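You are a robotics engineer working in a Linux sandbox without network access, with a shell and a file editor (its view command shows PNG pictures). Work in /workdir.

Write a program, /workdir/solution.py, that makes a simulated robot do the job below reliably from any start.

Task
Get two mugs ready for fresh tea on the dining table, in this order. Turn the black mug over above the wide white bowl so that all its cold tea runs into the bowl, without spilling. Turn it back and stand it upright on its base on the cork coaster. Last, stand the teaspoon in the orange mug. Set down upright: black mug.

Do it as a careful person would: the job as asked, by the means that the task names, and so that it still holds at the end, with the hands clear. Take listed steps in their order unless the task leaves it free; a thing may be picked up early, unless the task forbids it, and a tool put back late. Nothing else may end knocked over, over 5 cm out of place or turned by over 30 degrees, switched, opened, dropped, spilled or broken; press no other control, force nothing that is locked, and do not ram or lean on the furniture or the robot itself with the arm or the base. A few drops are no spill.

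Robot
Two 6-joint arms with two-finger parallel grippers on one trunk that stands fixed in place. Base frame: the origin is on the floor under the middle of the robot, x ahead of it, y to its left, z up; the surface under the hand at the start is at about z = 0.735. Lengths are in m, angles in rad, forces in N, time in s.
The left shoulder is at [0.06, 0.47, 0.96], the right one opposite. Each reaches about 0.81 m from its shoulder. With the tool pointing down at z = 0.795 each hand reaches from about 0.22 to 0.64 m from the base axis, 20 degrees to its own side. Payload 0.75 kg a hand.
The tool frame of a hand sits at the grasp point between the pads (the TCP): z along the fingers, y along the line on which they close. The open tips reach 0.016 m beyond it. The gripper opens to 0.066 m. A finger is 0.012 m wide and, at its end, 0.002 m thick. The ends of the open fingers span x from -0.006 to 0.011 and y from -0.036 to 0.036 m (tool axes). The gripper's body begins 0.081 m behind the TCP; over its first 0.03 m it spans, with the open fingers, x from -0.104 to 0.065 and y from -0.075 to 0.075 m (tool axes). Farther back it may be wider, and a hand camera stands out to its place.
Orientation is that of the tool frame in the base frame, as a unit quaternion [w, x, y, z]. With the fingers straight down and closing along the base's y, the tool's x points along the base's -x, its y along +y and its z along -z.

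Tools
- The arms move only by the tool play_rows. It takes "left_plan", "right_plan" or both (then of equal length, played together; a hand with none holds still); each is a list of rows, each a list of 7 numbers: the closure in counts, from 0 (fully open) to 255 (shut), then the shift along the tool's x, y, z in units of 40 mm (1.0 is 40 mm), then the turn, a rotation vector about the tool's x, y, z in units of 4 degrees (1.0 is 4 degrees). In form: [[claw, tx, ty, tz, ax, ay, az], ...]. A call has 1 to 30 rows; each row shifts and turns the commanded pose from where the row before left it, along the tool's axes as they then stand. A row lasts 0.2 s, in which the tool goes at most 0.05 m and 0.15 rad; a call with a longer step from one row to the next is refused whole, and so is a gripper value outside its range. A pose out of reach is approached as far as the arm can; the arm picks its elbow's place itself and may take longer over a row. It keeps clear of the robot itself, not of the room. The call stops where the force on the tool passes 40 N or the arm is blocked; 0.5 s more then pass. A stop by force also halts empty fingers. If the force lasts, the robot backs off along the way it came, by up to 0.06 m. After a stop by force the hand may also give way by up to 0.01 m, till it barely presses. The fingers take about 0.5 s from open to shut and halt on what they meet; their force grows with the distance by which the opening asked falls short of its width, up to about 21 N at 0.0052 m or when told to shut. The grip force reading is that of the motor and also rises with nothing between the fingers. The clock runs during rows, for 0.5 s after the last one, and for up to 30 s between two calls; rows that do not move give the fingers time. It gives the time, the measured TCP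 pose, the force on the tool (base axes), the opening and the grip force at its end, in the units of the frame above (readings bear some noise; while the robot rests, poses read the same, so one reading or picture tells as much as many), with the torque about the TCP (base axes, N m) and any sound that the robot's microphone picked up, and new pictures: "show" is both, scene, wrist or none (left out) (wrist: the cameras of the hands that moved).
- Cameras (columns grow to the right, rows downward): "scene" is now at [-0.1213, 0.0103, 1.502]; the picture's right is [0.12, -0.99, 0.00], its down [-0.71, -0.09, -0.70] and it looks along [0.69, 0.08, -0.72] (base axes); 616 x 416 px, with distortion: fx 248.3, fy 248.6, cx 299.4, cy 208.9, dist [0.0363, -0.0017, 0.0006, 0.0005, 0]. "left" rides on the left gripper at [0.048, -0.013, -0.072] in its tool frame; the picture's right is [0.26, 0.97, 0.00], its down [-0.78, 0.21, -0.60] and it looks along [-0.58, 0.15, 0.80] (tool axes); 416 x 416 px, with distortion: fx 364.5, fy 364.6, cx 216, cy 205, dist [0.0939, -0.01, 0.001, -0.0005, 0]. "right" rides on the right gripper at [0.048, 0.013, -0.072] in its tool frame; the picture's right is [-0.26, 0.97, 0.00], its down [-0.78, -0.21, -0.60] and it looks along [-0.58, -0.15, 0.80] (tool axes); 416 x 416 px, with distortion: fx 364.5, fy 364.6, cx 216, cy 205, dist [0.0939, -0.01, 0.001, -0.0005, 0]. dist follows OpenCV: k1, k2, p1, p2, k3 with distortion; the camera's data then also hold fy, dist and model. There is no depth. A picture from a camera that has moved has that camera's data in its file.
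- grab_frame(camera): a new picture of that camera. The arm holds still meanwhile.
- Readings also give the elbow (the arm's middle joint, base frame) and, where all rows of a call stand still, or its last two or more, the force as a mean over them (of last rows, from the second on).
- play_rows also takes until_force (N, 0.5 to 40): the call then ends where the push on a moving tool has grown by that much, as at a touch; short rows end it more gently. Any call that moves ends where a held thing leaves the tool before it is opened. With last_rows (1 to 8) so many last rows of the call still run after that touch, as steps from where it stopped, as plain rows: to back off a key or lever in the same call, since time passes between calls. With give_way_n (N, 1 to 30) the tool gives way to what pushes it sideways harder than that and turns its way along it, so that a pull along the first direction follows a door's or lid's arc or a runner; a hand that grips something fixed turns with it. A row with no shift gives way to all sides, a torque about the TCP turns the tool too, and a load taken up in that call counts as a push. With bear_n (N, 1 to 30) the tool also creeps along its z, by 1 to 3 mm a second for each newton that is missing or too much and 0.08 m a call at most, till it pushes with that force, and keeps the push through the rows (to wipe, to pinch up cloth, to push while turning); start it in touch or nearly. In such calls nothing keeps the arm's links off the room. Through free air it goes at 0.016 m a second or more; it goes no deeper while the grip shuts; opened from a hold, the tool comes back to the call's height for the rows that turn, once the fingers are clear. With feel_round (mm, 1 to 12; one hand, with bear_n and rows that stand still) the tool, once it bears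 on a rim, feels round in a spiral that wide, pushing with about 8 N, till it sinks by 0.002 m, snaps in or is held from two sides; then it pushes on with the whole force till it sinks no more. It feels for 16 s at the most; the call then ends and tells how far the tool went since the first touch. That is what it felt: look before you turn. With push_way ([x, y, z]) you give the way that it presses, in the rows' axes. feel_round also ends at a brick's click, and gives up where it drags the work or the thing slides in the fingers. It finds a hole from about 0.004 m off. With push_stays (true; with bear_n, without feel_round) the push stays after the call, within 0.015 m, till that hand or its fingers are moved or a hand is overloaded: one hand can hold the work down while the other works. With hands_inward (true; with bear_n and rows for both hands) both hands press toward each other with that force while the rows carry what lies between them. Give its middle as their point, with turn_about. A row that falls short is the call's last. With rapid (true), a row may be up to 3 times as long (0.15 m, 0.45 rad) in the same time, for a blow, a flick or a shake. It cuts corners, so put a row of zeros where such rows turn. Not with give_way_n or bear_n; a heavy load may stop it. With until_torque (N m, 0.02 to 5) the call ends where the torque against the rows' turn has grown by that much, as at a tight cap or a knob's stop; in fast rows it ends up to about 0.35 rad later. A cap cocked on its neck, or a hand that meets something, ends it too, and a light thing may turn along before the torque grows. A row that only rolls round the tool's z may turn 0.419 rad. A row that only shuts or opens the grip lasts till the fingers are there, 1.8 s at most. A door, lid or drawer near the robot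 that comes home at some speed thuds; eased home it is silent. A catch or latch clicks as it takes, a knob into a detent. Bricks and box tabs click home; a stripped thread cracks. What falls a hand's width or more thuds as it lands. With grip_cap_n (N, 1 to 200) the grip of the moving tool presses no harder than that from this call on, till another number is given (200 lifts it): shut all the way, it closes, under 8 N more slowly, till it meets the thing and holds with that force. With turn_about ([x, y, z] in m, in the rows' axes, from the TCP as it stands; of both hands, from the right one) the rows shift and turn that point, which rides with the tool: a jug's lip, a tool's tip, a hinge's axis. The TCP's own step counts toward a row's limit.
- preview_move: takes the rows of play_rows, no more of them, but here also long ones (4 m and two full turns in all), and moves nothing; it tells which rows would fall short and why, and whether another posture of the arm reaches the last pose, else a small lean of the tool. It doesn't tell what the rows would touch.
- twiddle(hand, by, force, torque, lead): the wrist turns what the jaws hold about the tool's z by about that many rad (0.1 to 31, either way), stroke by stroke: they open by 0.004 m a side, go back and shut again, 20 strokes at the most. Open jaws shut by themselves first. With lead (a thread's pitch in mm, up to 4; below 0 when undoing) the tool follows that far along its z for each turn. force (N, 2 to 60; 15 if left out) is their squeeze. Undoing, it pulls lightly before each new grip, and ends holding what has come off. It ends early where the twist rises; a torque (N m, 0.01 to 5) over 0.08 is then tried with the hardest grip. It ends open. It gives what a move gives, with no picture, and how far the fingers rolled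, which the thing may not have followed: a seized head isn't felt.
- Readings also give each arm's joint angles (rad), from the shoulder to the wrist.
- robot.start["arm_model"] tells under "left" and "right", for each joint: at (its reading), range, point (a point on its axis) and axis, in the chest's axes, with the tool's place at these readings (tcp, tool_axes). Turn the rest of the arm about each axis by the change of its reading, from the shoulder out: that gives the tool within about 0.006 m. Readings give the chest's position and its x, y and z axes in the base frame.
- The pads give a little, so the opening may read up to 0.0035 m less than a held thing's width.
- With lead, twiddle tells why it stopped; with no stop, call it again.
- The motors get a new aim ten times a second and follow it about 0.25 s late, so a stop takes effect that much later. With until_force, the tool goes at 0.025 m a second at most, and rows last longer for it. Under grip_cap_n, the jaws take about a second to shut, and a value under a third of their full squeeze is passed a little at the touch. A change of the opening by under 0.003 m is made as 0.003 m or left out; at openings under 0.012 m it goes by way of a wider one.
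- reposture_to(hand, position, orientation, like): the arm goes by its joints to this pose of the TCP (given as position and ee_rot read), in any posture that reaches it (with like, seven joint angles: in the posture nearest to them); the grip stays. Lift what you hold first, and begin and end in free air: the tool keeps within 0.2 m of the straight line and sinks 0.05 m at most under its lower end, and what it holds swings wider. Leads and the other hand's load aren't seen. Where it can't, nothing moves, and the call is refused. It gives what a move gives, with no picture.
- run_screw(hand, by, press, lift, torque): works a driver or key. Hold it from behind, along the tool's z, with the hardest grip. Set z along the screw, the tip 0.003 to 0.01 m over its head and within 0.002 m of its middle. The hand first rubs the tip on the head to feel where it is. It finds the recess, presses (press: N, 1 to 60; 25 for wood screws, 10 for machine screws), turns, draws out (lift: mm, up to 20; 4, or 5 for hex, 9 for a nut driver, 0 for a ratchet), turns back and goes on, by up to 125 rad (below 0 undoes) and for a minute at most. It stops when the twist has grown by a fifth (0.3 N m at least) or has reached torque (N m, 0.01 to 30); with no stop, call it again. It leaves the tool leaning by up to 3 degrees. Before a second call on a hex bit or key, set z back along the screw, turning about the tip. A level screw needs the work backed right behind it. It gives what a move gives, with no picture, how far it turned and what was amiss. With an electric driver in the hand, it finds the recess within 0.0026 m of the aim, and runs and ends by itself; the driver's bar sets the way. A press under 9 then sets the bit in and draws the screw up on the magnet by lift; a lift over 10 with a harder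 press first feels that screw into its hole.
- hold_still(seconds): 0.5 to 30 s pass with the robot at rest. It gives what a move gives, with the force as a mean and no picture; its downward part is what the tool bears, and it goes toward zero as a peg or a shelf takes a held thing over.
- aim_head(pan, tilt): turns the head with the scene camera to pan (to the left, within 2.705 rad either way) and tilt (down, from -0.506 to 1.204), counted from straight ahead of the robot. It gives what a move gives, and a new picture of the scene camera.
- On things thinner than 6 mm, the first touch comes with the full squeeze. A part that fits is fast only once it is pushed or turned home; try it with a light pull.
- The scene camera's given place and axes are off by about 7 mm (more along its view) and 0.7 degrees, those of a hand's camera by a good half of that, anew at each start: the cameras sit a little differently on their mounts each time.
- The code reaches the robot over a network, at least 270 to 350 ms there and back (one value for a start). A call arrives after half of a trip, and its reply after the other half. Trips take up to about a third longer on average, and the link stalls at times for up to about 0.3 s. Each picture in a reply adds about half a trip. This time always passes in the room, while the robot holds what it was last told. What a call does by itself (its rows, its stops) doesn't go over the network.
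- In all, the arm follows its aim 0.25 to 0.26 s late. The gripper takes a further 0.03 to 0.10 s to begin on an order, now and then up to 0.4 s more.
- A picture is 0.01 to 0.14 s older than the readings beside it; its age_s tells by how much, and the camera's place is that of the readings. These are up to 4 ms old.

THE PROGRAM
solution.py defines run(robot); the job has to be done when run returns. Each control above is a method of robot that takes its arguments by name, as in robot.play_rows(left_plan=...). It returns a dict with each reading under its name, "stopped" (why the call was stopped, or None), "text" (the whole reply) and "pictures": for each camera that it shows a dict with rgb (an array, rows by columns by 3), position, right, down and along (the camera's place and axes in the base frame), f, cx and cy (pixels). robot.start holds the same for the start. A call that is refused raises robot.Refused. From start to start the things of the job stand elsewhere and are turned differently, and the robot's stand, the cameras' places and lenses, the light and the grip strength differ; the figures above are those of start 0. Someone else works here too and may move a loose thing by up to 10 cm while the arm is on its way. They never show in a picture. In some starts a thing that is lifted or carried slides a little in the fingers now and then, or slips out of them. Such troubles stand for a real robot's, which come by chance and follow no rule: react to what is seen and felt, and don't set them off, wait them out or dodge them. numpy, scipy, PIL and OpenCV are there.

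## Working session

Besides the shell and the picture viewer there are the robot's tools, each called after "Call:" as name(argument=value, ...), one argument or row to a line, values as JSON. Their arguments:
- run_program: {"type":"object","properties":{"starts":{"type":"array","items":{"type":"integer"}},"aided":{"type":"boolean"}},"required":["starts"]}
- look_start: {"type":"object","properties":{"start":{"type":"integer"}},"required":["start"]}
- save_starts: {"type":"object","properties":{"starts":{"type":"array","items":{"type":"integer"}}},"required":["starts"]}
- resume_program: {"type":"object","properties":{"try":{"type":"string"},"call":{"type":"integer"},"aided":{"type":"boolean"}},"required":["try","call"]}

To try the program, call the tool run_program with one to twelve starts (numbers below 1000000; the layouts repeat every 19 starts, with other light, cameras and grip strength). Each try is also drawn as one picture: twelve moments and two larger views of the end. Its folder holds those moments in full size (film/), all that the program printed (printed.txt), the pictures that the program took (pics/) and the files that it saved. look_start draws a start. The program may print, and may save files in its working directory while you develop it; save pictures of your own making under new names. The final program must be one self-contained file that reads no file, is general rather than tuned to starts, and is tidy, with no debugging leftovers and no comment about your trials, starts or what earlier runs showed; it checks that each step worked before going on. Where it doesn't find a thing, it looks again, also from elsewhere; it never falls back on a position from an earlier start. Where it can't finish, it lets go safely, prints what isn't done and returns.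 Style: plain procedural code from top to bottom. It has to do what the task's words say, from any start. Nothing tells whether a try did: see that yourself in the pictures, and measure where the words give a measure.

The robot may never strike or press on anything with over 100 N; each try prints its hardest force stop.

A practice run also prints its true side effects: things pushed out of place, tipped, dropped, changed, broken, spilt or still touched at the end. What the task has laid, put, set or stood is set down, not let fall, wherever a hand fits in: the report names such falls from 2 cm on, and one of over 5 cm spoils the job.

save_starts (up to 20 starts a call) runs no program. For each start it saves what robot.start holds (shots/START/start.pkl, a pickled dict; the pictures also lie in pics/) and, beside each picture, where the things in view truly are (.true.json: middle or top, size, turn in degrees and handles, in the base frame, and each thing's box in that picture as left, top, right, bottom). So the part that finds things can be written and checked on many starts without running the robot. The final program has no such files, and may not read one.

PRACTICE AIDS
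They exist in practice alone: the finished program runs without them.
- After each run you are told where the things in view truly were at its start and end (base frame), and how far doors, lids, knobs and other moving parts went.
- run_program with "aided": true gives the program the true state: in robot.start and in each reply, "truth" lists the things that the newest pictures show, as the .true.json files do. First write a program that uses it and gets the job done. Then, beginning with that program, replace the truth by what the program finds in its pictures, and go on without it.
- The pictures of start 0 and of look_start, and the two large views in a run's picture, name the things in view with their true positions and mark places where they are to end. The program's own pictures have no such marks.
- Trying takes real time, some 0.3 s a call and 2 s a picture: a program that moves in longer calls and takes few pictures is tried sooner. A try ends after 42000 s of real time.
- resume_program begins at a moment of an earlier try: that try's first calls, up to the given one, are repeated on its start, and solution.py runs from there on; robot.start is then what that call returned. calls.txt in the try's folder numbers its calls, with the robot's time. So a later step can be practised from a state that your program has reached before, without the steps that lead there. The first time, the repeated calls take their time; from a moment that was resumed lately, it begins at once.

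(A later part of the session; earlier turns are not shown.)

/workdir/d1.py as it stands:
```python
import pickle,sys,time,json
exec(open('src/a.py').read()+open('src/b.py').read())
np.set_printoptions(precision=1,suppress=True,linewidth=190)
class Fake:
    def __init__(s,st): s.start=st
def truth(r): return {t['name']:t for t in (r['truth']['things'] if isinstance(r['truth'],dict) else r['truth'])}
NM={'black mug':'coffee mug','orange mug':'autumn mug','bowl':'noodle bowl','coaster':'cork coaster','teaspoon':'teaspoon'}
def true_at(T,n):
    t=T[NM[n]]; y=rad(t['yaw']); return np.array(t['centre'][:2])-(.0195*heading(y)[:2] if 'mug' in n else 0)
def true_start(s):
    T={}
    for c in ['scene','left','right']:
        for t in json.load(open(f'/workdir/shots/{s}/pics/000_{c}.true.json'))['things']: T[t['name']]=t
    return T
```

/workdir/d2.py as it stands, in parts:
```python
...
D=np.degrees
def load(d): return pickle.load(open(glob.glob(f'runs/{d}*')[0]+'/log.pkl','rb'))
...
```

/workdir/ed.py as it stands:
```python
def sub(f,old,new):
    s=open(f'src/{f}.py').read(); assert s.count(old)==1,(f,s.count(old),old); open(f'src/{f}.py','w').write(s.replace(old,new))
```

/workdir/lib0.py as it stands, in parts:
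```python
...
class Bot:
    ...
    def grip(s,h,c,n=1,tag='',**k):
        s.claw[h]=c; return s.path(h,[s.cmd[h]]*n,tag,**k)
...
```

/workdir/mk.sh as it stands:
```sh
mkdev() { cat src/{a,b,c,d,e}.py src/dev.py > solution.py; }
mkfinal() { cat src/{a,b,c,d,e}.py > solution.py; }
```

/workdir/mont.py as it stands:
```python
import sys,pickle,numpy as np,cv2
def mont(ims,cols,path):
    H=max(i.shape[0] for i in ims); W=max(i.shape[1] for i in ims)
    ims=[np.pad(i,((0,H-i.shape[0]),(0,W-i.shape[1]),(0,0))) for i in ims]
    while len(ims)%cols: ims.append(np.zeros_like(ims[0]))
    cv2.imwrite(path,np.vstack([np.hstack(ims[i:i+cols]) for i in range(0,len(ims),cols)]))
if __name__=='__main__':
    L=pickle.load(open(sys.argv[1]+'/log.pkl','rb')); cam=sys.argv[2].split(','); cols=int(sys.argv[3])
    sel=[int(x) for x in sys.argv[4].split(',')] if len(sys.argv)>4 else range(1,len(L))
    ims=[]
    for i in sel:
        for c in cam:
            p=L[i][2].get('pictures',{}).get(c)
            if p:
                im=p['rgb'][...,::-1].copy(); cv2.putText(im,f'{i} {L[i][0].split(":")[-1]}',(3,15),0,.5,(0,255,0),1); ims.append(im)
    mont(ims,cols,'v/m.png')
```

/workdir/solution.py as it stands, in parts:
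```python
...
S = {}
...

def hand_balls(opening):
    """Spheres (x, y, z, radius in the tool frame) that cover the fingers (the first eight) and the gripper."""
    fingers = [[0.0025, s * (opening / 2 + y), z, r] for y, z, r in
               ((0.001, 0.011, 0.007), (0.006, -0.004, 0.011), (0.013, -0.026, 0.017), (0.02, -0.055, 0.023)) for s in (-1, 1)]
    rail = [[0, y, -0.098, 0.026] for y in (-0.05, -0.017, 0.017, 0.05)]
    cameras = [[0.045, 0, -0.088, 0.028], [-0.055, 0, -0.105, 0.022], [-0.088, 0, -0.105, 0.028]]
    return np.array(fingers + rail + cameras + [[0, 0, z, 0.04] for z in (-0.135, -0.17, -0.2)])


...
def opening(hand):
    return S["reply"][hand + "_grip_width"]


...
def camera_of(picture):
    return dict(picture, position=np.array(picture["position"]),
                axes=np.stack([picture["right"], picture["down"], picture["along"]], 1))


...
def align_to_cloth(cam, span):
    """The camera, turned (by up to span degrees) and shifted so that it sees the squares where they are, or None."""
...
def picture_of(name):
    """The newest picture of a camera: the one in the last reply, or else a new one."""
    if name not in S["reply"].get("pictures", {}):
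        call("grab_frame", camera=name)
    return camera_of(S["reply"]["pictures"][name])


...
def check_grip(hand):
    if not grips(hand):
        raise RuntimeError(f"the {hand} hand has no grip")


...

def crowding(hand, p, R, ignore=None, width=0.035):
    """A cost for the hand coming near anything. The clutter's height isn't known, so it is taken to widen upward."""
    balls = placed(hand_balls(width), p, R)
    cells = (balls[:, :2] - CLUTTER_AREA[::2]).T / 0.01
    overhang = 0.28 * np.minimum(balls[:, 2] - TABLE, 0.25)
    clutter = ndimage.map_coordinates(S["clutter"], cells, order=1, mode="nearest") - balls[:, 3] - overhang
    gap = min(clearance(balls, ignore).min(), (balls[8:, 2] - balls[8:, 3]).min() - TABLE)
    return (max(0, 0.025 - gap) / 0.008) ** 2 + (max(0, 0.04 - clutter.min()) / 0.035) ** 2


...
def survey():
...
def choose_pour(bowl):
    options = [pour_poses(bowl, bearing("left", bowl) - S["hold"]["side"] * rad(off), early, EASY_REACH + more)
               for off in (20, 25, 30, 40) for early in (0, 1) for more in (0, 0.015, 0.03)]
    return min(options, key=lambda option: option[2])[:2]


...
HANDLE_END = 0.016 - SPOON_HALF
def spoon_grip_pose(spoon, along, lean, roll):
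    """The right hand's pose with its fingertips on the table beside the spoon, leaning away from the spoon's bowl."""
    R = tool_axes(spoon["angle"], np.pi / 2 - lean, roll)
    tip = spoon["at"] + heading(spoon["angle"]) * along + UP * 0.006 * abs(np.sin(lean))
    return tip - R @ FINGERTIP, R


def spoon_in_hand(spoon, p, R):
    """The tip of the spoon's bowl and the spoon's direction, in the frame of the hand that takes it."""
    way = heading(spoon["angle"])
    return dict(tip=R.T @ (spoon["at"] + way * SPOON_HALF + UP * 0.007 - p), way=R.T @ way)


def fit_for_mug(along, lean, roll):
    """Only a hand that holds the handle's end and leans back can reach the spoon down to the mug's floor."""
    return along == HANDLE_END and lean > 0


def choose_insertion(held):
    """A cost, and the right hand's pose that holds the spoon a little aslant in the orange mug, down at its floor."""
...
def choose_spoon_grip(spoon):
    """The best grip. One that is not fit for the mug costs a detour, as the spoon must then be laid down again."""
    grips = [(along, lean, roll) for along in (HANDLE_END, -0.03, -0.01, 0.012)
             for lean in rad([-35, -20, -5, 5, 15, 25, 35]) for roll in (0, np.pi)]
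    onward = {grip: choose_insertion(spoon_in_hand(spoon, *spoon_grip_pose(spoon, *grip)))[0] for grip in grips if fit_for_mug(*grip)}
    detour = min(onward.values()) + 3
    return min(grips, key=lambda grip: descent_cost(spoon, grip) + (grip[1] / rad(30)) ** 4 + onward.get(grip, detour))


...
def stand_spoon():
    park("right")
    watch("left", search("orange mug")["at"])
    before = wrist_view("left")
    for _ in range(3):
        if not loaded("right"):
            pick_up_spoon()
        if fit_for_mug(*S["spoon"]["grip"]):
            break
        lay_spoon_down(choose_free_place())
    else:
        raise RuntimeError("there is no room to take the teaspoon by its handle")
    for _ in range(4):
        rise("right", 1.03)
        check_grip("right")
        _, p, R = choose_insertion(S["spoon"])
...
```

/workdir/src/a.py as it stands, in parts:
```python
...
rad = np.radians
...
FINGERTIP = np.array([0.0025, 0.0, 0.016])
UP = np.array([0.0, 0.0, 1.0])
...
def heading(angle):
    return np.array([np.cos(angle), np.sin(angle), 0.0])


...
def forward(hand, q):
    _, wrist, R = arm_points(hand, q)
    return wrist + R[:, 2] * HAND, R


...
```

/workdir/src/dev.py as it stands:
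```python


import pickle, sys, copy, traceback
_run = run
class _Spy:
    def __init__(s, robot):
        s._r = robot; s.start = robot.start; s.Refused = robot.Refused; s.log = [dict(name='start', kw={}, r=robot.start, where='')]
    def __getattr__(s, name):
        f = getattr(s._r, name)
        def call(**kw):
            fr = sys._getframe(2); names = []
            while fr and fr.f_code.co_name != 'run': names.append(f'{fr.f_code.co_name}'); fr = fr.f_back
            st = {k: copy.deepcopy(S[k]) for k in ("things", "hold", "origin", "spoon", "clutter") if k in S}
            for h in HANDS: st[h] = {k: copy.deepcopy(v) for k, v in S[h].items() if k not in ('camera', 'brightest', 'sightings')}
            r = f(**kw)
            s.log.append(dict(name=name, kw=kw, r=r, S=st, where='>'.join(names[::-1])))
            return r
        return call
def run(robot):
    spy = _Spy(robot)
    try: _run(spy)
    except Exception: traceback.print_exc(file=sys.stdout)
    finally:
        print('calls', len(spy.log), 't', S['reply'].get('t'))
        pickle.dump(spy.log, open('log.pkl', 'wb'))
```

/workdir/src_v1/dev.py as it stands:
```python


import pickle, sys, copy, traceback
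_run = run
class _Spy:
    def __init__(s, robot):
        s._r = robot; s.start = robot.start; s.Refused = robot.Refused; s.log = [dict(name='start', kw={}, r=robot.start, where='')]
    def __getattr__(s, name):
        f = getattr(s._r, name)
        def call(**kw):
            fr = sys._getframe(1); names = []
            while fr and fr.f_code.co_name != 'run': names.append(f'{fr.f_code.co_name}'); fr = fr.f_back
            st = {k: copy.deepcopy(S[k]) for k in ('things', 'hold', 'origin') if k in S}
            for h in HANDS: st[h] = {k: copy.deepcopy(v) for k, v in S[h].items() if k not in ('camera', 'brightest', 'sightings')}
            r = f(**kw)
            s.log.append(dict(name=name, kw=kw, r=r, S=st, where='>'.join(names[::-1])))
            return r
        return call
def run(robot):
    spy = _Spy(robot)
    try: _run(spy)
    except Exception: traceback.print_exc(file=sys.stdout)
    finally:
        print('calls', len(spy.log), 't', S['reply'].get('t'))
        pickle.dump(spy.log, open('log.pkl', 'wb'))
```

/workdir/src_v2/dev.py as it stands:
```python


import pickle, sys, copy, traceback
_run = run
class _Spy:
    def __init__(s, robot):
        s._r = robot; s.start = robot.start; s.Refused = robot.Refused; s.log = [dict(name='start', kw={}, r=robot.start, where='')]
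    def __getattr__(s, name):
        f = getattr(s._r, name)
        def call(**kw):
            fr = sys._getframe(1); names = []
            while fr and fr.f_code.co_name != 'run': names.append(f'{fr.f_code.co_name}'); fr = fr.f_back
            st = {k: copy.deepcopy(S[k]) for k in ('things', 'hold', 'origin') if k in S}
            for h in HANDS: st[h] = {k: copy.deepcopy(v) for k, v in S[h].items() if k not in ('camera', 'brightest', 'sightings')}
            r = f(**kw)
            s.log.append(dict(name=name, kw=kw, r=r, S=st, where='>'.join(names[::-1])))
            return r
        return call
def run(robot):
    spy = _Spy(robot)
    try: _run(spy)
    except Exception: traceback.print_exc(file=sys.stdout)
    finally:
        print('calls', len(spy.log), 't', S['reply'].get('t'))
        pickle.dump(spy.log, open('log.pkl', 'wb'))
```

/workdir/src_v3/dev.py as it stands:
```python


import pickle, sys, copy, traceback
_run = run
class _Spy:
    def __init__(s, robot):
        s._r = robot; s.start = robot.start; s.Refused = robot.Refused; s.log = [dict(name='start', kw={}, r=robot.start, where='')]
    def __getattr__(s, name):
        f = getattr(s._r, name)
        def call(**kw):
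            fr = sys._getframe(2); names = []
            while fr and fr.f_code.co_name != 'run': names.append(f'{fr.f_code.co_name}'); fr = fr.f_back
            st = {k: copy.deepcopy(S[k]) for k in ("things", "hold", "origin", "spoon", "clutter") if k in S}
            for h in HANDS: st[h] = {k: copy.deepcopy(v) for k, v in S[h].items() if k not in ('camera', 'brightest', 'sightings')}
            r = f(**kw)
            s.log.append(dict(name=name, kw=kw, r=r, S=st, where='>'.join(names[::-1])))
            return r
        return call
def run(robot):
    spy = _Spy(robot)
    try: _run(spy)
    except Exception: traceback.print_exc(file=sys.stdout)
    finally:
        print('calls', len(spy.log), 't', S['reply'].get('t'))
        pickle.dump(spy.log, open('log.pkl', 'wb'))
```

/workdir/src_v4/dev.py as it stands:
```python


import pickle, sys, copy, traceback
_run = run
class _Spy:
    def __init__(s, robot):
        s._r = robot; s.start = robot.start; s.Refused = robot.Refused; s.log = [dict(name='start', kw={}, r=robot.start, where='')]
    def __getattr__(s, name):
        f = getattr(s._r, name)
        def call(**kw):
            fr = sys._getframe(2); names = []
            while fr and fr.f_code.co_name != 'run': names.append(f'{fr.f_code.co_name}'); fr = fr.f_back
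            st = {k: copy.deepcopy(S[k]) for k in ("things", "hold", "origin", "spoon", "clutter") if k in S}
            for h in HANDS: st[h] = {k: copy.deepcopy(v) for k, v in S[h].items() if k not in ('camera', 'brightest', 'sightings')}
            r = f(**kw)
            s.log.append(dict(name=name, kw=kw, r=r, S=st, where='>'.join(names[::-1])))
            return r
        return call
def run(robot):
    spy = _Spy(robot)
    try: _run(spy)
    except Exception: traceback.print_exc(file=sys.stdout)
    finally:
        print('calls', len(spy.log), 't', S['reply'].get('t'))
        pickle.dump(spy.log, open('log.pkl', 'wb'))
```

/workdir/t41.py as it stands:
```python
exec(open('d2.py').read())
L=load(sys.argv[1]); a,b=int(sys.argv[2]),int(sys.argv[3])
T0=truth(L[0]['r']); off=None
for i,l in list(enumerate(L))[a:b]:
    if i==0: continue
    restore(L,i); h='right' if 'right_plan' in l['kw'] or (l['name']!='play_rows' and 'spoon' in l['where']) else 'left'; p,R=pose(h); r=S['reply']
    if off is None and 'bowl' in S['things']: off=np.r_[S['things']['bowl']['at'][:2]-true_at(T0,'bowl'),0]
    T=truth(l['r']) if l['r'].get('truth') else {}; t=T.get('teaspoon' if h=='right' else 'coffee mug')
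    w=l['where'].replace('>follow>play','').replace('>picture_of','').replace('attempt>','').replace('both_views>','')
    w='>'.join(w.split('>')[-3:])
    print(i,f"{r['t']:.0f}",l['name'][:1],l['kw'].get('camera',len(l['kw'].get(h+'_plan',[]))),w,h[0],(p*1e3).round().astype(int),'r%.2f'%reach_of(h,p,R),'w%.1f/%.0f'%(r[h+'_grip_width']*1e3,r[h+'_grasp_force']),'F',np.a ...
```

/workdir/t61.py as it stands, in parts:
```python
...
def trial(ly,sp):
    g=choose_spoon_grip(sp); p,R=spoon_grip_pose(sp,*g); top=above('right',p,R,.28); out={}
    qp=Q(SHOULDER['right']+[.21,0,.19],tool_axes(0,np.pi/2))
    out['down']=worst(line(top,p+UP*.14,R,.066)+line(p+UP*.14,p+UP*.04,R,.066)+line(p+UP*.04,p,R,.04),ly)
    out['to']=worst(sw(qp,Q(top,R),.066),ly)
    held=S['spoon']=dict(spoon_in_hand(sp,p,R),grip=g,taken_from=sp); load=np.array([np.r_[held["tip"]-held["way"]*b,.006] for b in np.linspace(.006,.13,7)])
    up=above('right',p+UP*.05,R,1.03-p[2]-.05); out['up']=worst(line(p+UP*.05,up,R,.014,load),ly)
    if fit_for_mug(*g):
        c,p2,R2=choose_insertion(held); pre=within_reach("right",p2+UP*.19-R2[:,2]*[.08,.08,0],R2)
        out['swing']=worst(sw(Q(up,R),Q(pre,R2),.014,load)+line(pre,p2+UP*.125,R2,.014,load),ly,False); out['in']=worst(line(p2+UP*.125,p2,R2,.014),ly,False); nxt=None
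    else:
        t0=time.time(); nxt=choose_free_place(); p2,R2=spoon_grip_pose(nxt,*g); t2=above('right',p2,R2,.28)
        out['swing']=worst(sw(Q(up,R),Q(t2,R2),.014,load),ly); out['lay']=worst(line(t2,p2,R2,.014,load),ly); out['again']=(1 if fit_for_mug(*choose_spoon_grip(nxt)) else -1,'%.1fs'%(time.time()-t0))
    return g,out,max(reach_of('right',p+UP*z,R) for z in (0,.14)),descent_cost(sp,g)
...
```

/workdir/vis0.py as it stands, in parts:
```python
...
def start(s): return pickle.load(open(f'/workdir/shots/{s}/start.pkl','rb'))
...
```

```bash
cd /workdir; cat > t63.py <<'EOF'
exec(open('d2.py').read())
np.set_printoptions(precision=0,suppress=True,linewidth=220)
for d in sorted(glob.glob('runs/01[4-9]*')):
    L=pickle.load(open(d+'/log.pkl','rb')); first=None; W=[]; last=None
    for i,l in enumerate(L[1:],1):
        if not len(l['S']['left']['load']): continue
        H=l['S']['hold']
        if 'pick_up_mug' in l['where']: first=H; W=[]
        if 'left_plan' in l['kw'] and 'lower' not in l['where']: W.append('%.1f'%(l['r']['left_grip_width']*1e3)); F=l['r']['left_grasp_force']
        if 'set_mug_down' in l['where']: last=H
    if not last: continue
    dep=lambda H:(.092-(FINGERTIP-H['base'])@H['up'])*1e3
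    print(d[5:].ljust(12),'F %.0f depth %.0f -> %.0f swing'%(F,dep(first),dep(last)),D(np.cross(first['up'],last['up'])),' '.join(W[:19]))
EOF
python t63.py; python t41.py 019_start10 160 180 | cut -c1-170 | grep -v " g "
```

```text
014_start11  F 34 depth 29 -> 23 swing [ 2. 17.  1.] 7.1 6.8 6.6 6.6 6.5 6.5 6.3 6.1 6.1 6.0 6.0 5.3 5.3 5.3 5.3 5.1 4.9 4.9 4.9
014_start2   F 25 depth 27 -> 27 swing [ 6. 16.  3.] 6.4 6.4 6.4 6.4 6.4 6.2 6.2 6.2 6.5 6.5 6.5 4.9 4.9 4.9 4.9 4.9 4.9 4.9
014_start5   F 27 depth 26 -> 27 swing [ 3. 18.  1.] 7.1 7.1 7.1 7.1 5.8 5.8 5.8 5.1 5.1 5.1 5.1 5.1 5.1 5.1 5.1 5.1 5.1 5.1
014_start7   F 22 depth 27 -> 29 swing [1. 6. 0.] 6.6 6.6 6.6 6.6 6.6 6.6 6.6 6.6 6.6 6.6 6.6 6.3 6.3 6.3 6.3 6.3 6.3 6.3
015_start0   F 20 depth 26 -> 28 swing [ 2. 13.  1.] 6.1 6.1 6.1 6.1 5.9 5.1 5.1 4.9 4.9 4.9 5.1 4.9 4.7 4.7 4.7 4.7 4.7 4.7
015_start1   F 29 depth 26 -> 27 swing [-1.  7. -1.] 5.8 5.8 5.8 5.8 5.8 5.8 5.8 5.8 5.8 5.8 5.8 5.4 5.4 5.4 5.4 5.4 5.4 5.4 5.4
015_start3   F 29 depth 28 -> 28 swing [ 0. 19.  0.] 5.3 5.3 5.3 5.3 5.1 5.1 4.8 4.4 4.4 4.4 4.4 4.1 3.9 3.9 3.9 3.9 3.9 3.7
015_start4   F 33 depth 30 -> 26 swing [-7.  4. -3.] 7.8 7.8 7.8 7.8 7.8 7.8 7.4 7.4 7.4 7.4 7.4 7.4 7.4 7.4 7.4 7.0 7.0 7.0
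015_start5   F 27 depth 28 -> 27 swing [ 3. 18.  1.] 5.4 5.4 5.4 5.4 5.4 5.1 5.1 5.1 5.1 5.1 4.1 4.1 4.1 4.1 4.1 4.1 4.1 4.1
015_start6   F 26 depth 27 -> 32 swing [5. 7. 3.] 6.5 6.5 6.5 6.5 6.5 6.2 6.2 6.2 6.2 6.2 6.2 6.2 6.2 6.2 6.2 6.2 6.2 6.2
015_start8   F 33 depth 28 -> 30 swing [2. 4. 1.] 7.1 7.1 7.1 6.9 6.9 6.9 6.9 6.9 6.9 6.9 6.9 6.9 6.7 6.7 6.7 6.7 6.7 6.7
015_start9   F 28 depth 28 -> 27 swing [-2. 16. -1.] 7.6 7.6 7.6 7.6 6.9 6.9 6.6 6.6 6.6 6.6 6.6 6.2 5.3 5.0 5.0 5.0 5.0 5.0
016_start10  F 33 depth 28 -> 29 swing [-3. 13. -1.] 7.1 7.1 7.1 7.1 7.1 7.1 6.8 6.8 6.1 6.1 4.8 4.8 4.4 4.4 4.4 4.4 4.4 4.4 4.4
016_start12  F 33 depth 29 -> 29 swing [0. 0. 0.] 6.0 5.8 5.8 5.8 5.8 5.8 5.8 5.8 5.8 5.8 5.8 5.8 5.8 5.8 5.8 5.8 5.8 5.8 5.8
016_start13  F 33 depth 28 -> 30 swing [5. 7. 2.] 7.7 7.5 7.5 7.5 7.5 7.5 7.5 7.4 7.4 7.4 7.4 7.2 7.2 7.0 7.0 7.0 7.0 7.0
016_start14  F 33 depth 27 -> 27 swing [ 5. 15.  3.] 6.3 6.3 6.3 6.3 6.3 6.3 5.9 5.9 5.9 5.9 5.9 5.2 4.8 4.8 4.8 4.8 4.8 4.8
016_start15  F 26 depth 28 -> 31 swing [ 1. 15.  0.] 5.5 5.5 4.9 4.9 4.9 4.9 4.7 4.7 4.7 4.6 4.4 4.4 4.2 4.2 4.2 4.2 4.2 4.2
016_start16  F 33 depth 27 -> 27 swing [0. 0. 0.] 6.6 6.6 6.6 6.6 6.6 6.3 5.3 5.3 5.3 5.3 5.3 4.5 4.5 4.4 4.5 4.5 4.4 4.4 4.4
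016_start17  F 33 depth 28 -> 28 swing [ 0. 12. -0.] 4.6 4.6 4.6 4.6 4.5 4.5 4.5 4.5 4.5 4.5 4.5 4.5 4.5 4.5 4.5 4.5 4.5 4.5
016_start18  F 33 depth 28 -> 27 swing [1. 6. 0.] 7.6 7.6 7.6 7.6 7.6 7.5 7.2 7.2 7.2 7.2 7.2 7.0 6.7 6.7 6.7 6.7 6.7 6.7
017_start0   F 21 depth 29 -> 28 swing [-1.  5. -0.] 7.8 7.8 7.8 7.8 7.8 7.6 7.0 7.0 7.0 7.0 7.0 7.0 7.0 6.5 6.5 6.5 6.5 6.5 6.5
017_start12  F 33 depth 28 -> 30 swing [2. 9. 1.] 6.1 6.1 6.1 6.1 6.1 6.1 6.1 6.0 6.0 6.0 6.0 6.0 6.0 5.8 5.8 5.8 5.8 5.8 5.8
017_start16  F 33 depth 28 -> 30 swing [ 3. 25.  1.] 7.0 7.0 6.2 6.0 5.5 5.3 5.2 5.0 5.0 5.0 4.7 3.9 3.5 3.5 3.5 3.5 3.5 3.5 3.5
017_start2   F 25 depth 28 -> 30 swing [ 3. 13.  1.] 5.6 5.6 5.6 5.6 5.6 5.6 5.5 5.5 5.6 5.6 5.3 5.2 5.1 4.9 4.9 4.9 4.9 4.9 4.9
018_start13  F 33 depth 26 -> 28 swing [4. 5. 2.] 5.9 5.9 5.9 5.9 5.9 5.9 5.9 5.7 5.7 5.7 5.7 5.7 5.9 5.7 5.6 5.7 5.7 5.7 5.6
018_start17  F 33 depth 27 -> 29 swing [-1. 13. -0.] 5.0 4.8 4.8 4.8 4.8 4.6 4.6 4.6 4.6 4.6 4.6 4.6 4.6 4.5 4.5 4.5 4.5 4.5 4.5
018_start5   F 27 depth 27 -> 35 swing [ 6. 27.  3.] 5.4 5.4 5.4 5.4 5.4 5.4 5.1 5.1 4.4 4.1 3.7 3.7 3.7 3.7 3.7 3.7 3.7 3.7 3.7
018_start6   F 27 depth 27 -> 32 swing [3. 4. 2.] 6.5 6.5 6.5 6.5 6.5 6.5 6.5 6.5 6.5 6.5 6.5 6.5 6.5 6.2 6.2 6.2 6.2 6.2 6.2
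019_start10  F 33 depth 28 -> 31 swing [-2. 16. -1.] 7.1 7.1 7.1 7.1 7.1 7.1 6.8 6.8 6.8 6.8 5.8 4.4 4.4 4.1 4.1 4.1 4.1 4.1 4.1
019_start7   F 22 depth 27 -> 28 swing [ 5. 10.  2.] 6.6 6.6 6.6 6.6 6.6 6.6 6.6 6.6 6.6 6.6 6.6 6.6 6.6 6.6 6.6 6.6 6.6 5.9 5.9
160 265 p 1 stand_spoon>pick_up_spoon>lower_to_touch r [ 304 -264  758] r0.35 w38.1/0 F [-5 -7  5] T [ 315 -320  740] y-167 t 0 
161 266 p 1 stand_spoon>pick_up_spoon>lower_to_touch r [ 305 -264  756] r0.35 w38.1/0 F [1 4 6] T [ 315 -320  740] y-167 t 0 
162 267 p 1 stand_spoon>pick_up_spoon>lower_to_touch r [ 304 -267  752] r0.35 w38.1/0 F [1 2 6] T [ 315 -320  740] y-167 t 0 
163 268 p 1 stand_spoon>pick_up_spoon>lower_to_touch r [ 304 -267  752] r0.35 w37.7/0 F [-4 -4 14] T [ 315 -320  740] y-167 t 0 
164 269 p 1 pick_up_spoon>lower_to_touch>relax r [ 303 -268  752] r0.35 w38.4/1 F [-2 -1 -6] T [ 315 -320  740] y-167 t 0 
165 271 p 3 pick_up_spoon>set_claw>play r [ 303 -269  753] r0.35 w13.3/33 F [-4 -3  0] T [ 314 -321  741] y-167 t 0 
166 273 p 5 stand_spoon>pick_up_spoon>go_straight r [ 304 -265  806] r0.35 w13.3/33 F [ 0 -1 -9] T [ 315 -316  794] y-167 t 1 
167 276 p 12 stand_spoon>rise>go_straight r [ 301 -269 1030] r0.44 w13.3/34 F [ 2  0 -8] T [ 310 -318 1016] y-167 t 1 
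168 283 p 30 swing>turn_joints>turn_joints r [ 518 -206 1043] r0.53 w12.6/33 F [-13 -13  -4] T [ 523 -203  999] y45 t 74 
169 284 p 2 swing>turn_joints>turn_joints r [ 528 -202 1046] r0.54 w12.6/33 F [-12 -12  -3] T [ 530 -205 1000] y55 t 77 
170 286 p 4 stand_spoon>go_straight r [ 579 -245  987] r0.53 w12.6/33 F [2 2 5] T [ 580 -249  942] y55 t 77 
173 289 p 7 stand_spoon>go_straight r [ 581 -243  911] r0.51 w12.2/33 F [2 3 4] T [ 584 -249  869] y55 t 77 
174 291 p 7 stand_spoon>go_straight r [ 581 -246  862] r0.51 w12.2/33 F [2 3 5] T [ 584 -252  820] y55 t 78 
175 293 p 3 release>set_claw>play r [ 581 -246  860] r0.51 w32.3/0 F [-4 -4  4] T [ 586 -255  807] y47 t 77 
176 295 p 7 stand_spoon>release>go_straight r [ 530 -213  911] r0.50 w32.3/0 F [12 11 -6] T [ 586 -255  807] y47 t 77 
177 297 p 5 park>rise>go_straight r [ 531 -213 1002] r0.52 w32.3/0 F [ 1  0 -8] T [ 586 -255  807] y47 t 77 
178 303 p 26 swing>turn_joints>turn_joints r [ 265 -474 1147] r0.43 w66.0/0 F [8 2 6] T [ 586 -255  807] y47 t 77 
```

```bash
cd /workdir; cat > t64.py <<'EOF'
exec(open('d2.py').read())
for d in sorted(glob.glob('runs/01[7-9]*')):
    L=pickle.load(open(d+'/log.pkl','rb')); T0=truth(L[0]['r']); b=true_at(T0,'bowl'); o=[]
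    for l in L[1:]:
        if 'pouring' in l['where'] and 'left_plan' in l['kw'] and l['r'].get('truth'):
            t=truth(l['r']).get('coffee mug')
            if t and t['tilt']>60: o.append('%d:%.0f/%.0f'%(t['tilt'],1e3*np.linalg.norm(np.array(t['centre'][:2])-b),1e3*(t['foot_top_z'][0]-.811)))
    print(d[5:].ljust(12),*o[:6])
print(t); print(truth(L[-1]['r']).get('noodle bowl'))
EOF
python t64.py; ls runs/019_start7; cat runs/019_start7/calls.txt | tail -3
```

```text
017_start0   72:47/-1 104:37/9 133:17/70 158:20/143 168:40/172 163:162/503
017_start12  79:51/10 108:45/5 135:25/53 157:13/122 172:72/173 154:221/566
017_start16  79:65/17 100:43/24 123:11/78 142:32/131 156:96/171 158:249/571
017_start2   78:50/2 105:42/17 130:21/81 154:68/134 173:136/185 161:279/574
018_start13  78:58/16 108:25/23 135:11/80 157:22/136 171:74/179 158:205/526
018_start17  74:55/6 103:40/8 129:27/49 153:26/121 163:5/156 162:131/502
018_start5   77:56/-3 105:39/16 126:21/79 146:27/127 164:91/180 165:237/575
018_start6   80:64/36 111:33/25 138:9/85 160:34/144 174:100/194 151:243/552
019_start10  75:42/7 84:43/2 105:34/-7 130:17/49 150:10/113 168:68/167
019_start7   79:59/20 89:55/25 108:33/8 134:11/70 158:17/142 171:58/181
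{'name': 'coffee mug', 'centre': [0.416, 0.111, 0.947], 'size': [0.117, 0.078, 0.092], 'yaw': 111.0, 'tilt': 7, 'foot_top_z': [0.893, 1.001], 'handles': [[0.397, 0.16, 0.947]]}
{'name': 'noodle bowl', 'centre': [0.498, 0.035, 0.773], 'size': [0.18, 0.171, 0.076], 'yaw': 0.0, 'tilt': 0, 'foot_top_z': [0.735, 0.811]}
calls.txt
film
film.png
log.pkl
pics
printed.txt
solution.py
169 284.8 s play_rows
170 288.4 s play_rows
171 289.6 s play_rows
```

```bash
cd /workdir; cat > t65.py <<'EOF'
exec(open('d2.py').read())
for d in sorted(glob.glob('runs/'+sys.argv[1]+'*')):
    L=pickle.load(open(d+'/log.pkl','rb')); T0=truth(L[0]['r']); b=true_at(T0,'bowl'); o=[]; r={}
    rim=np.array([np.r_[b+.087*heading(a)[:2],.809] for a in np.linspace(0,6.28,120)])
    for i,l in enumerate(L[:-1]):
        r={**r,**l['r']}
        if 'tip_mug' in l['where'] and 'left_plan' in l['kw'] and l['r'].get('truth'):
            t=truth(l['r']).get('coffee mug')
            if not t: continue
            st=L[i+1]['S']; q=np.delete(np.array(r['left_joint angles']),2)+st['left']['offset']; p,R=forward('left',q); u0=R@st['hold']['up']
            c=np.array(t['centre']); h=np.array(t['handles'][0])-c; h/=np.linalg.norm(h)
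            e1=u0-h*(u0@h); e1/=np.linalg.norm(e1); e2=np.cross(h,e1); A=rad(np.arange(-35,35,.5)); U=np.cos(A)[:,None]*e1+np.sin(A)[:,None]*e2
            u=U[(abs(D(np.arccos(U[:,2]))-t['tilt'])+.1*abs(D(A))).argmin()]; ax=c-h*.0195
            v=rim-ax; al=v@u; ra=np.linalg.norm(v-al[:,None]*u,axis=1); g=np.hypot(np.maximum(ra-.039,0),np.maximum(abs(al)-.046,0)).min()
            g2=np.linalg.norm(rim-(ax+h*.052+u*.005),axis=1).min()-.026
            dn=-UP+u*u[2]; lip=ax+u*.046+.039*dn/np.linalg.norm(dn)
            o.append('%3d: g%2.0f h%2.0f lip%2.0f/%3.0f'%(t['tilt'],g*1e3,min(g2*1e3,99),np.linalg.norm(lip[:2]-b)*1e3,lip[2]*1e3-811))
    print(d[5:].ljust(12),*o[1:5],sep=' | ')
EOF
python t65.py '01[7-9]'
```

```text
017_start0   |  45: g68 h85 lip27/118 |  72: g44 h50 lip14/ 71 | 104: g67 h50 lip10/ 45 | 133: g109 h99 lip 6/ 85
017_start12  |  48: g48 h72 lip40/ 87 |  79: g44 h47 lip 4/ 60 | 108: g76 h43 lip 7/ 52 | 135: g109 h87 lip 9/ 86
017_start16  |  54: g48 h72 lip39/ 84 |  79: g31 h70 lip 9/ 45 | 100: g56 h99 lip15/ 41 | 123: g105 h99 lip14/ 85
017_start2   |  49: g65 h54 lip56/ 93 |  78: g48 h45 lip 8/ 65 | 105: g61 h51 lip 3/ 39 | 130: g110 h99 lip 3/ 83
018_start13  |  45: g51 h88 lip46/ 86 |  78: g34 h93 lip 8/ 50 | 108: g65 h99 lip11/ 37 | 135: g106 h99 lip10/ 85
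018_start17  |  42: g56 h74 lip29/103 |  74: g47 h50 lip14/ 69 | 103: g75 h48 lip11/ 56 | 129: g112 h83 lip 3/ 86
018_start5   |  49: g55 h65 lip42/ 92 |  77: g42 h39 lip 9/ 61 | 105: g61 h51 lip 4/ 38 | 126: g110 h99 lip 3/ 84
018_start6   |  46: g47 h74 lip46/ 84 |  80: g53 h99 lip10/ 66 | 111: g67 h99 lip12/ 41 | 138: g115 h99 lip 9/ 91
019_start10  |  44: g56 h73 lip46/ 92 |  75: g48 h56 lip18/ 69 |  84: g49 h45 lip15/ 56 | 105: g64 h40 lip12/ 40
019_start7   |  46: g51 h80 lip24/ 96 |  79: g31 h67 lip11/ 46 |  89: g38 h71 lip 8/ 38 | 108: g50 h81 lip 9/ 23
```

```bash
cd /workdir; cat > t66.py <<'EOF'
exec(open('d2.py').read())
o=[]
for d in sorted(glob.glob('runs/01[2-9]*')):
    L=pickle.load(open(d+'/log.pkl','rb'))
    for l in L[1:]:
        if 'pick_up_spoon>set_claw' in l['where']: o.append('%.1f/%.0f'%(l['r']['right_grip_width']*1e3,l['r']['right_grasp_force']))
print(*sorted(o))
EOF
python t66.py
```

```text
11.4/33 13.0/33 13.2/27 13.2/33 13.3/33 13.3/33 13.3/34 13.4/29 13.4/29 13.4/33 13.4/33 13.5/21 13.5/22 13.5/22 13.6/27 13.6/34 13.7/26 13.7/26 13.7/33 13.8/29 13.8/33 13.9/25 13.9/26 13.9/27 13.9/27 13.9/28 13.9/28 13.9/33 13.9/33 13.9/33 14.1/21 14.1/33 14.1/33 14.2/33 14.3/26 14.3/33
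```

```bash
cd /workdir; cat > p6.py <<'EOF'
from ed import sub
sub('b','''def spoon_shapes(angle, step):''','''def handle_width(along):
    """The width of the teaspoon's handle at a distance from the spoon's middle toward its bowl."""
    return np.interp(along, [-0.06, 0.027], [0.0146, 0.0066])


def spoon_shapes(angle, step):''')
sub('b','np.interp(along, [-0.06, 0.027], [0.0073, 0.0033])','handle_width(along) / 2')
sub('e','''    check_grip("right")
    held = S["spoon"] = dict(''','''    if abs(opening("right") - handle_width(grip[0])) > 0.0022:
        raise RuntimeError("the fingers have not shut on the teaspoon's handle")
    held = S["spoon"] = dict(''')
sub('a','''    align_to_cloth(camera_of(robot.start["pictures"]["scene"]), 3)
''','')
sub('d','''def survey():
''','''def survey():
    if not align_to_cloth(picture_of("scene"), 3):
        raise RuntimeError("the squares of the tablecloth were not found")
''')
EOF
python p6.py; cat >> d1.py <<'EOF'
_begin=begin
def begin(robot):
    _begin(robot); align_to_cloth(camera_of(robot.start["pictures"]["scene"]), 3)
EOF
cat > src/faultB.py <<'EOF'


_still = still_there
F = dict(bowl=0)
def still_there(name, views, shift, turn=np.pi):
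    ok = _still(name, views, shift, turn)
    if name == "bowl":
        F["bowl"] += 1
        if F["bowl"] == 2:
            print("test: bowl moved"); return False
    if name == "coaster":
        raise RuntimeError("test: coaster")
    return ok
EOF
cat src/{a,b,c,d,e}.py src/dev.py src/faultB.py > solution.py
```

```text
(no output)
```

Call:
run_program(
  starts=[4],
  aided=true,
)

```text
start 4: the program ran to its end; ended at 269 s after 139 calls; force stops 0; side effects: none; picture: runs/020_start4/film.png
truly, at the start (base frame, m): coffee mug middle [0.539, 0.254, 0.781], turned -24.0 degrees; noodle bowl middle [0.553, 0.013, 0.773], turned -9.0 degrees; cork coaster middle [0.586, 0.389, 0.738], turned 1.0 degrees; teaspoon middle [0.386, -0.123, 0.74], turned -162.0 degrees; autumn mug middle [0.618, -0.162, 0.788], turned 162.0 degrees; oilcloth clip middle [0.282, -0.33, 0.723], turned 90.0 degrees
truly, at the end (base frame, m): coffee mug middle [0.534, 0.252, 0.781], turned -27.0 degrees; noodle bowl middle [0.553, 0.013, 0.773], turned -9.0 degrees; cork coaster middle [0.586, 0.389, 0.738], turned 1.0 degrees; teaspoon middle [0.386, -0.123, 0.74], turned -162.0 degrees; autumn mug middle [0.618, -0.162, 0.788], turned 162.0 degrees; plastic tub middle [0.495, -0.46, 0.805], turned 90.0 degrees; oilcloth clip middle [0.282, -0.33, 0.723], turned 90.0 degrees
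test: bowl moved
Trouble: test: coaster
Trouble: test: coaster
Trouble: test: coaster
Trouble: test: coaster
Trouble: test: coaster
Trouble: test: coaster
Trouble: test: coaster
Trouble: test: coaster
Not done: stand the black mug on the coaster; stand the teaspoon in the orange mug
calls 140 t 269.1
```

```bash
cd /workdir; rm -rf src_v5; cp -r src src_v5; . ./mk.sh; mkfinal; python - <<'EOF'
import ast,re,builtins
src=open('solution.py').read(); t=ast.parse(src)
defs=[n.name for n in t.body if isinstance(n,ast.FunctionDef)]
consts=[x.id for n in t.body if isinstance(n,ast.Assign) for tg in n.targets for x in ast.walk(tg) if isinstance(x,ast.Name)]
loads=[n.id for n in ast.walk(t) if isinstance(n,ast.Name) and isinstance(n.ctx,ast.Load)]
print('unused',[d for d in defs+consts if d not in loads])
G=set(defs+consts+dir(builtins)+['cv2','np','ndimage','least_squares','Rotation'])
for f in t.body:
    if isinstance(f,ast.FunctionDef):
        st={n.id for n in ast.walk(f) if isinstance(n,ast.Name) and isinstance(n.ctx,ast.Store)}|{a.arg for n in ast.walk(f) if isinstance(n,ast.arguments) for a in n.args+([n.kwarg] if n.kwarg else [])}|{n.name for n in ast.walk(f) if isinstance(n,(ast.FunctionDef,ast.ExceptHandler))}
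        ld={n.id for n in ast.walk(f) if isinstance(n,ast.Name) and isinstance(n.ctx,ast.Load)}
        if ld-st-G: print('undefined',f.name,ld-st-G)
        un=st-ld-{'_',f.name,None}
        if un: print('unused local',f.name,un)
        sh=(st-{f.name})&set(defs)
        if sh: print('shadows',f.name,sh)
print(len(src.splitlines()),'lines, longest',max(map(len,src.splitlines())), re.findall(r'open\(|pickle|truth|imwrite|start \d',src))
EOF
grep -n "print(" solution.py; sed -n '/^def recover/,$p' solution.py
```

```text
unused ['run']
shadows hand_balls {'opening'}
unused local crowding {'hand'}
unused local fit_for_mug {'roll'}
shadows choose_spoon_grip {'grips'}
1303 lines, longest 148 []
1291:            print("Trouble:", trouble)
1302:        print("The hands could not be taken away.")
1303:    print("Not done: " + "; ".join(words for _, words in steps) if steps else "The job is done.")
def recover():
    """After a trouble: keep what is still firmly held, and take the empty hands up."""
    call("hold_still", seconds=1.5)
    for hand in HANDS:
        relax(hand)
        if not (loaded(hand) and grips(hand)):
            S[hand]["load"] = NOTHING
            set_claw(hand, min(S[hand]["claw"], 110))
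    for hand in HANDS:
        if not loaded(hand):
            park(hand)


def put_everything_down():
    """Put what is still held back where it was taken from, and take the hands away."""
    recover()
    if loaded("left"):
        if "pour" in S["hold"]:
            finish_pouring()
        at = S["hold"]["taken_from"]
        azimuth, share = choose_stand(at)
        p, R = stand_pose(at, azimuth, share)
        carry(above("left", p, R, 0.11), R)
        set_mug_down(at, azimuth, share)
        park("left")
    if loaded("right"):
        lay_spoon_down(S["spoon"]["taken_from"])


def attempt(step):
    """Do a step, and after a trouble begin it again. Tell whether it got done."""
    for tries in range(8):
        try:
            if tries:
                recover()
            step()
            return True
        except (RuntimeError, S["robot"].Refused) as trouble:
            print("Trouble:", trouble)
    return False


def run(robot):
    begin(robot)
    steps = [(survey, "find the things"), (empty_mug, "empty the black mug into the bowl"),
             (stand_mug, "stand the black mug on the coaster"), (stand_spoon, "stand the teaspoon in the orange mug")]
    while steps and attempt(steps[0][0]):
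        steps.pop(0)
    if not attempt(put_everything_down):
        print("The hands could not be taken away.")
    print("Not done: " + "; ".join(words for _, words in steps) if steps else "The job is done.")
```

```bash
cd /workdir; cat > p7.py <<'EOF'
from ed import sub
import re
sub('a','def hand_balls(opening):','def hand_balls(width):')
sub('a','(opening / 2 + y)','(width / 2 + y)')
sub('c','def crowding(hand, p, R,','def crowding(p, R,')
sub('c','"""A cost for the hand coming near anything.','"""A cost for a hand coming near anything.')
for f in 'de':
    s=open(f'src/{f}.py').read(); s=re.sub(r'crowding\("(left|right)", ','crowding(',s); open(f'src/{f}.py','w').write(s)
sub('e','''def fit_for_mug(along, lean, roll):
    """Only a hand that holds the handle's end and leans back can reach the spoon down to the mug's floor."""
''','''def fit_for_mug(grip):
    """Only a hand that holds the handle's end and leans back can reach the spoon down to the mug's floor."""
    along, lean, _ = grip
''')
sub('e','''    grips = [(along, lean, roll) for along in (HANDLE_END, -0.03, -0.01, 0.012)
             for lean in rad([-35, -20, -5, 5, 15, 25, 35]) for roll in (0, np.pi)]
    onward = {grip: choose_insertion(spoon_in_hand(spoon, *spoon_grip_pose(spoon, *grip)))[0] for grip in grips if fit_for_mug(*grip)}
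''','''    options = [(along, lean, roll) for along in (HANDLE_END, -0.03, -0.01, 0.012)
               for lean in rad([-35, -20, -5, 5, 15, 25, 35]) for roll in (0, np.pi)]
    onward = {grip: choose_insertion(spoon_in_hand(spoon, *spoon_grip_pose(spoon, *grip)))[0]
              for grip in options if fit_for_mug(grip)}
''')
sub('e','return min(grips, key','return min(options, key')
sub('e','fit_for_mug(*S["spoon"]["grip"])','fit_for_mug(S["spoon"]["grip"])')
sub('e','''"""The right hand's pose with its fingertips on the table beside the spoon, leaning away from the spoon's bowl."""''','''"""The right hand's pose with its fingertips on the table, for a grip: a place along the spoon, a lean and a roll."""''')
EOF
python p7.py; sed -i 's/fit_for_mug(\*/fit_for_mug(/g' t61.py; grep -n "crowding(" src/[a-e].py | cut -c1-170; OMP_NUM_THREADS=1 python t61.py 2 | head -5; python t55.py 0 | head -2; . ./mk.sh; mkfinal; cp solution.py final_v1.py
```

```text
src/c.py:187:def crowding(p, R, ignore=None, width=0.035):
src/d.py:77:            cost = strain("left", p, R, EASY_REACH - 0.01) + crowding(p, R, "black mug") + (2.5 if side < 0 else 0)
src/d.py:271:            cost = strain("left", p, R, 0.555) + crowding(p, R) + (max(0, 0.02 - gap) / 0.008) ** 2
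src/e.py:34:            cost = sum(strain("right", p + UP * z, R) + crowding(p + UP * z, R, "orange mug", 0.02) for z in (0, 0.12))
src/e.py:43:    return max(strain("right", p2, R) for p2, _ in stages) + max(crowding(p2, R, width=width) for p2, width in stages)
unmoved [(0, 5, 0, np.True_), (1, 5, 1, np.True_), (2, 15, 0, np.True_), (3, 5, 0, np.True_), (4, 15, 0, np.True_), (5, 15, 0, np.True_), (6, 5, 0, np.True_), (7, 5, 0, np.True_), (8, 15, 0, np.True_), (9, 5, 0, np.True_), (10, 15, 0, np.True_), (11, 15, 0, np.True_), (12, 15, 0, np.True_), (13, 5, 0, np.True_), (14, 5, 0, np.True_), (15, 5, 0, np.True_), (16, 15, 0, np.True_), (17, -5, 0, False), (18, 15, 1, np.True_)]
19 transfers 4 lean35 0
gap< 0 0
gap< 0.008 0
gap< 0.015 0
0 side 1 d 0.607 pinch g2 9.5 bowl [419. -19.]
 tilt [  0.   6.  12.  18.  25.  32.  44.  57.  70.  83.  96. 108. 120. 132. 143. 154. 163.]
```

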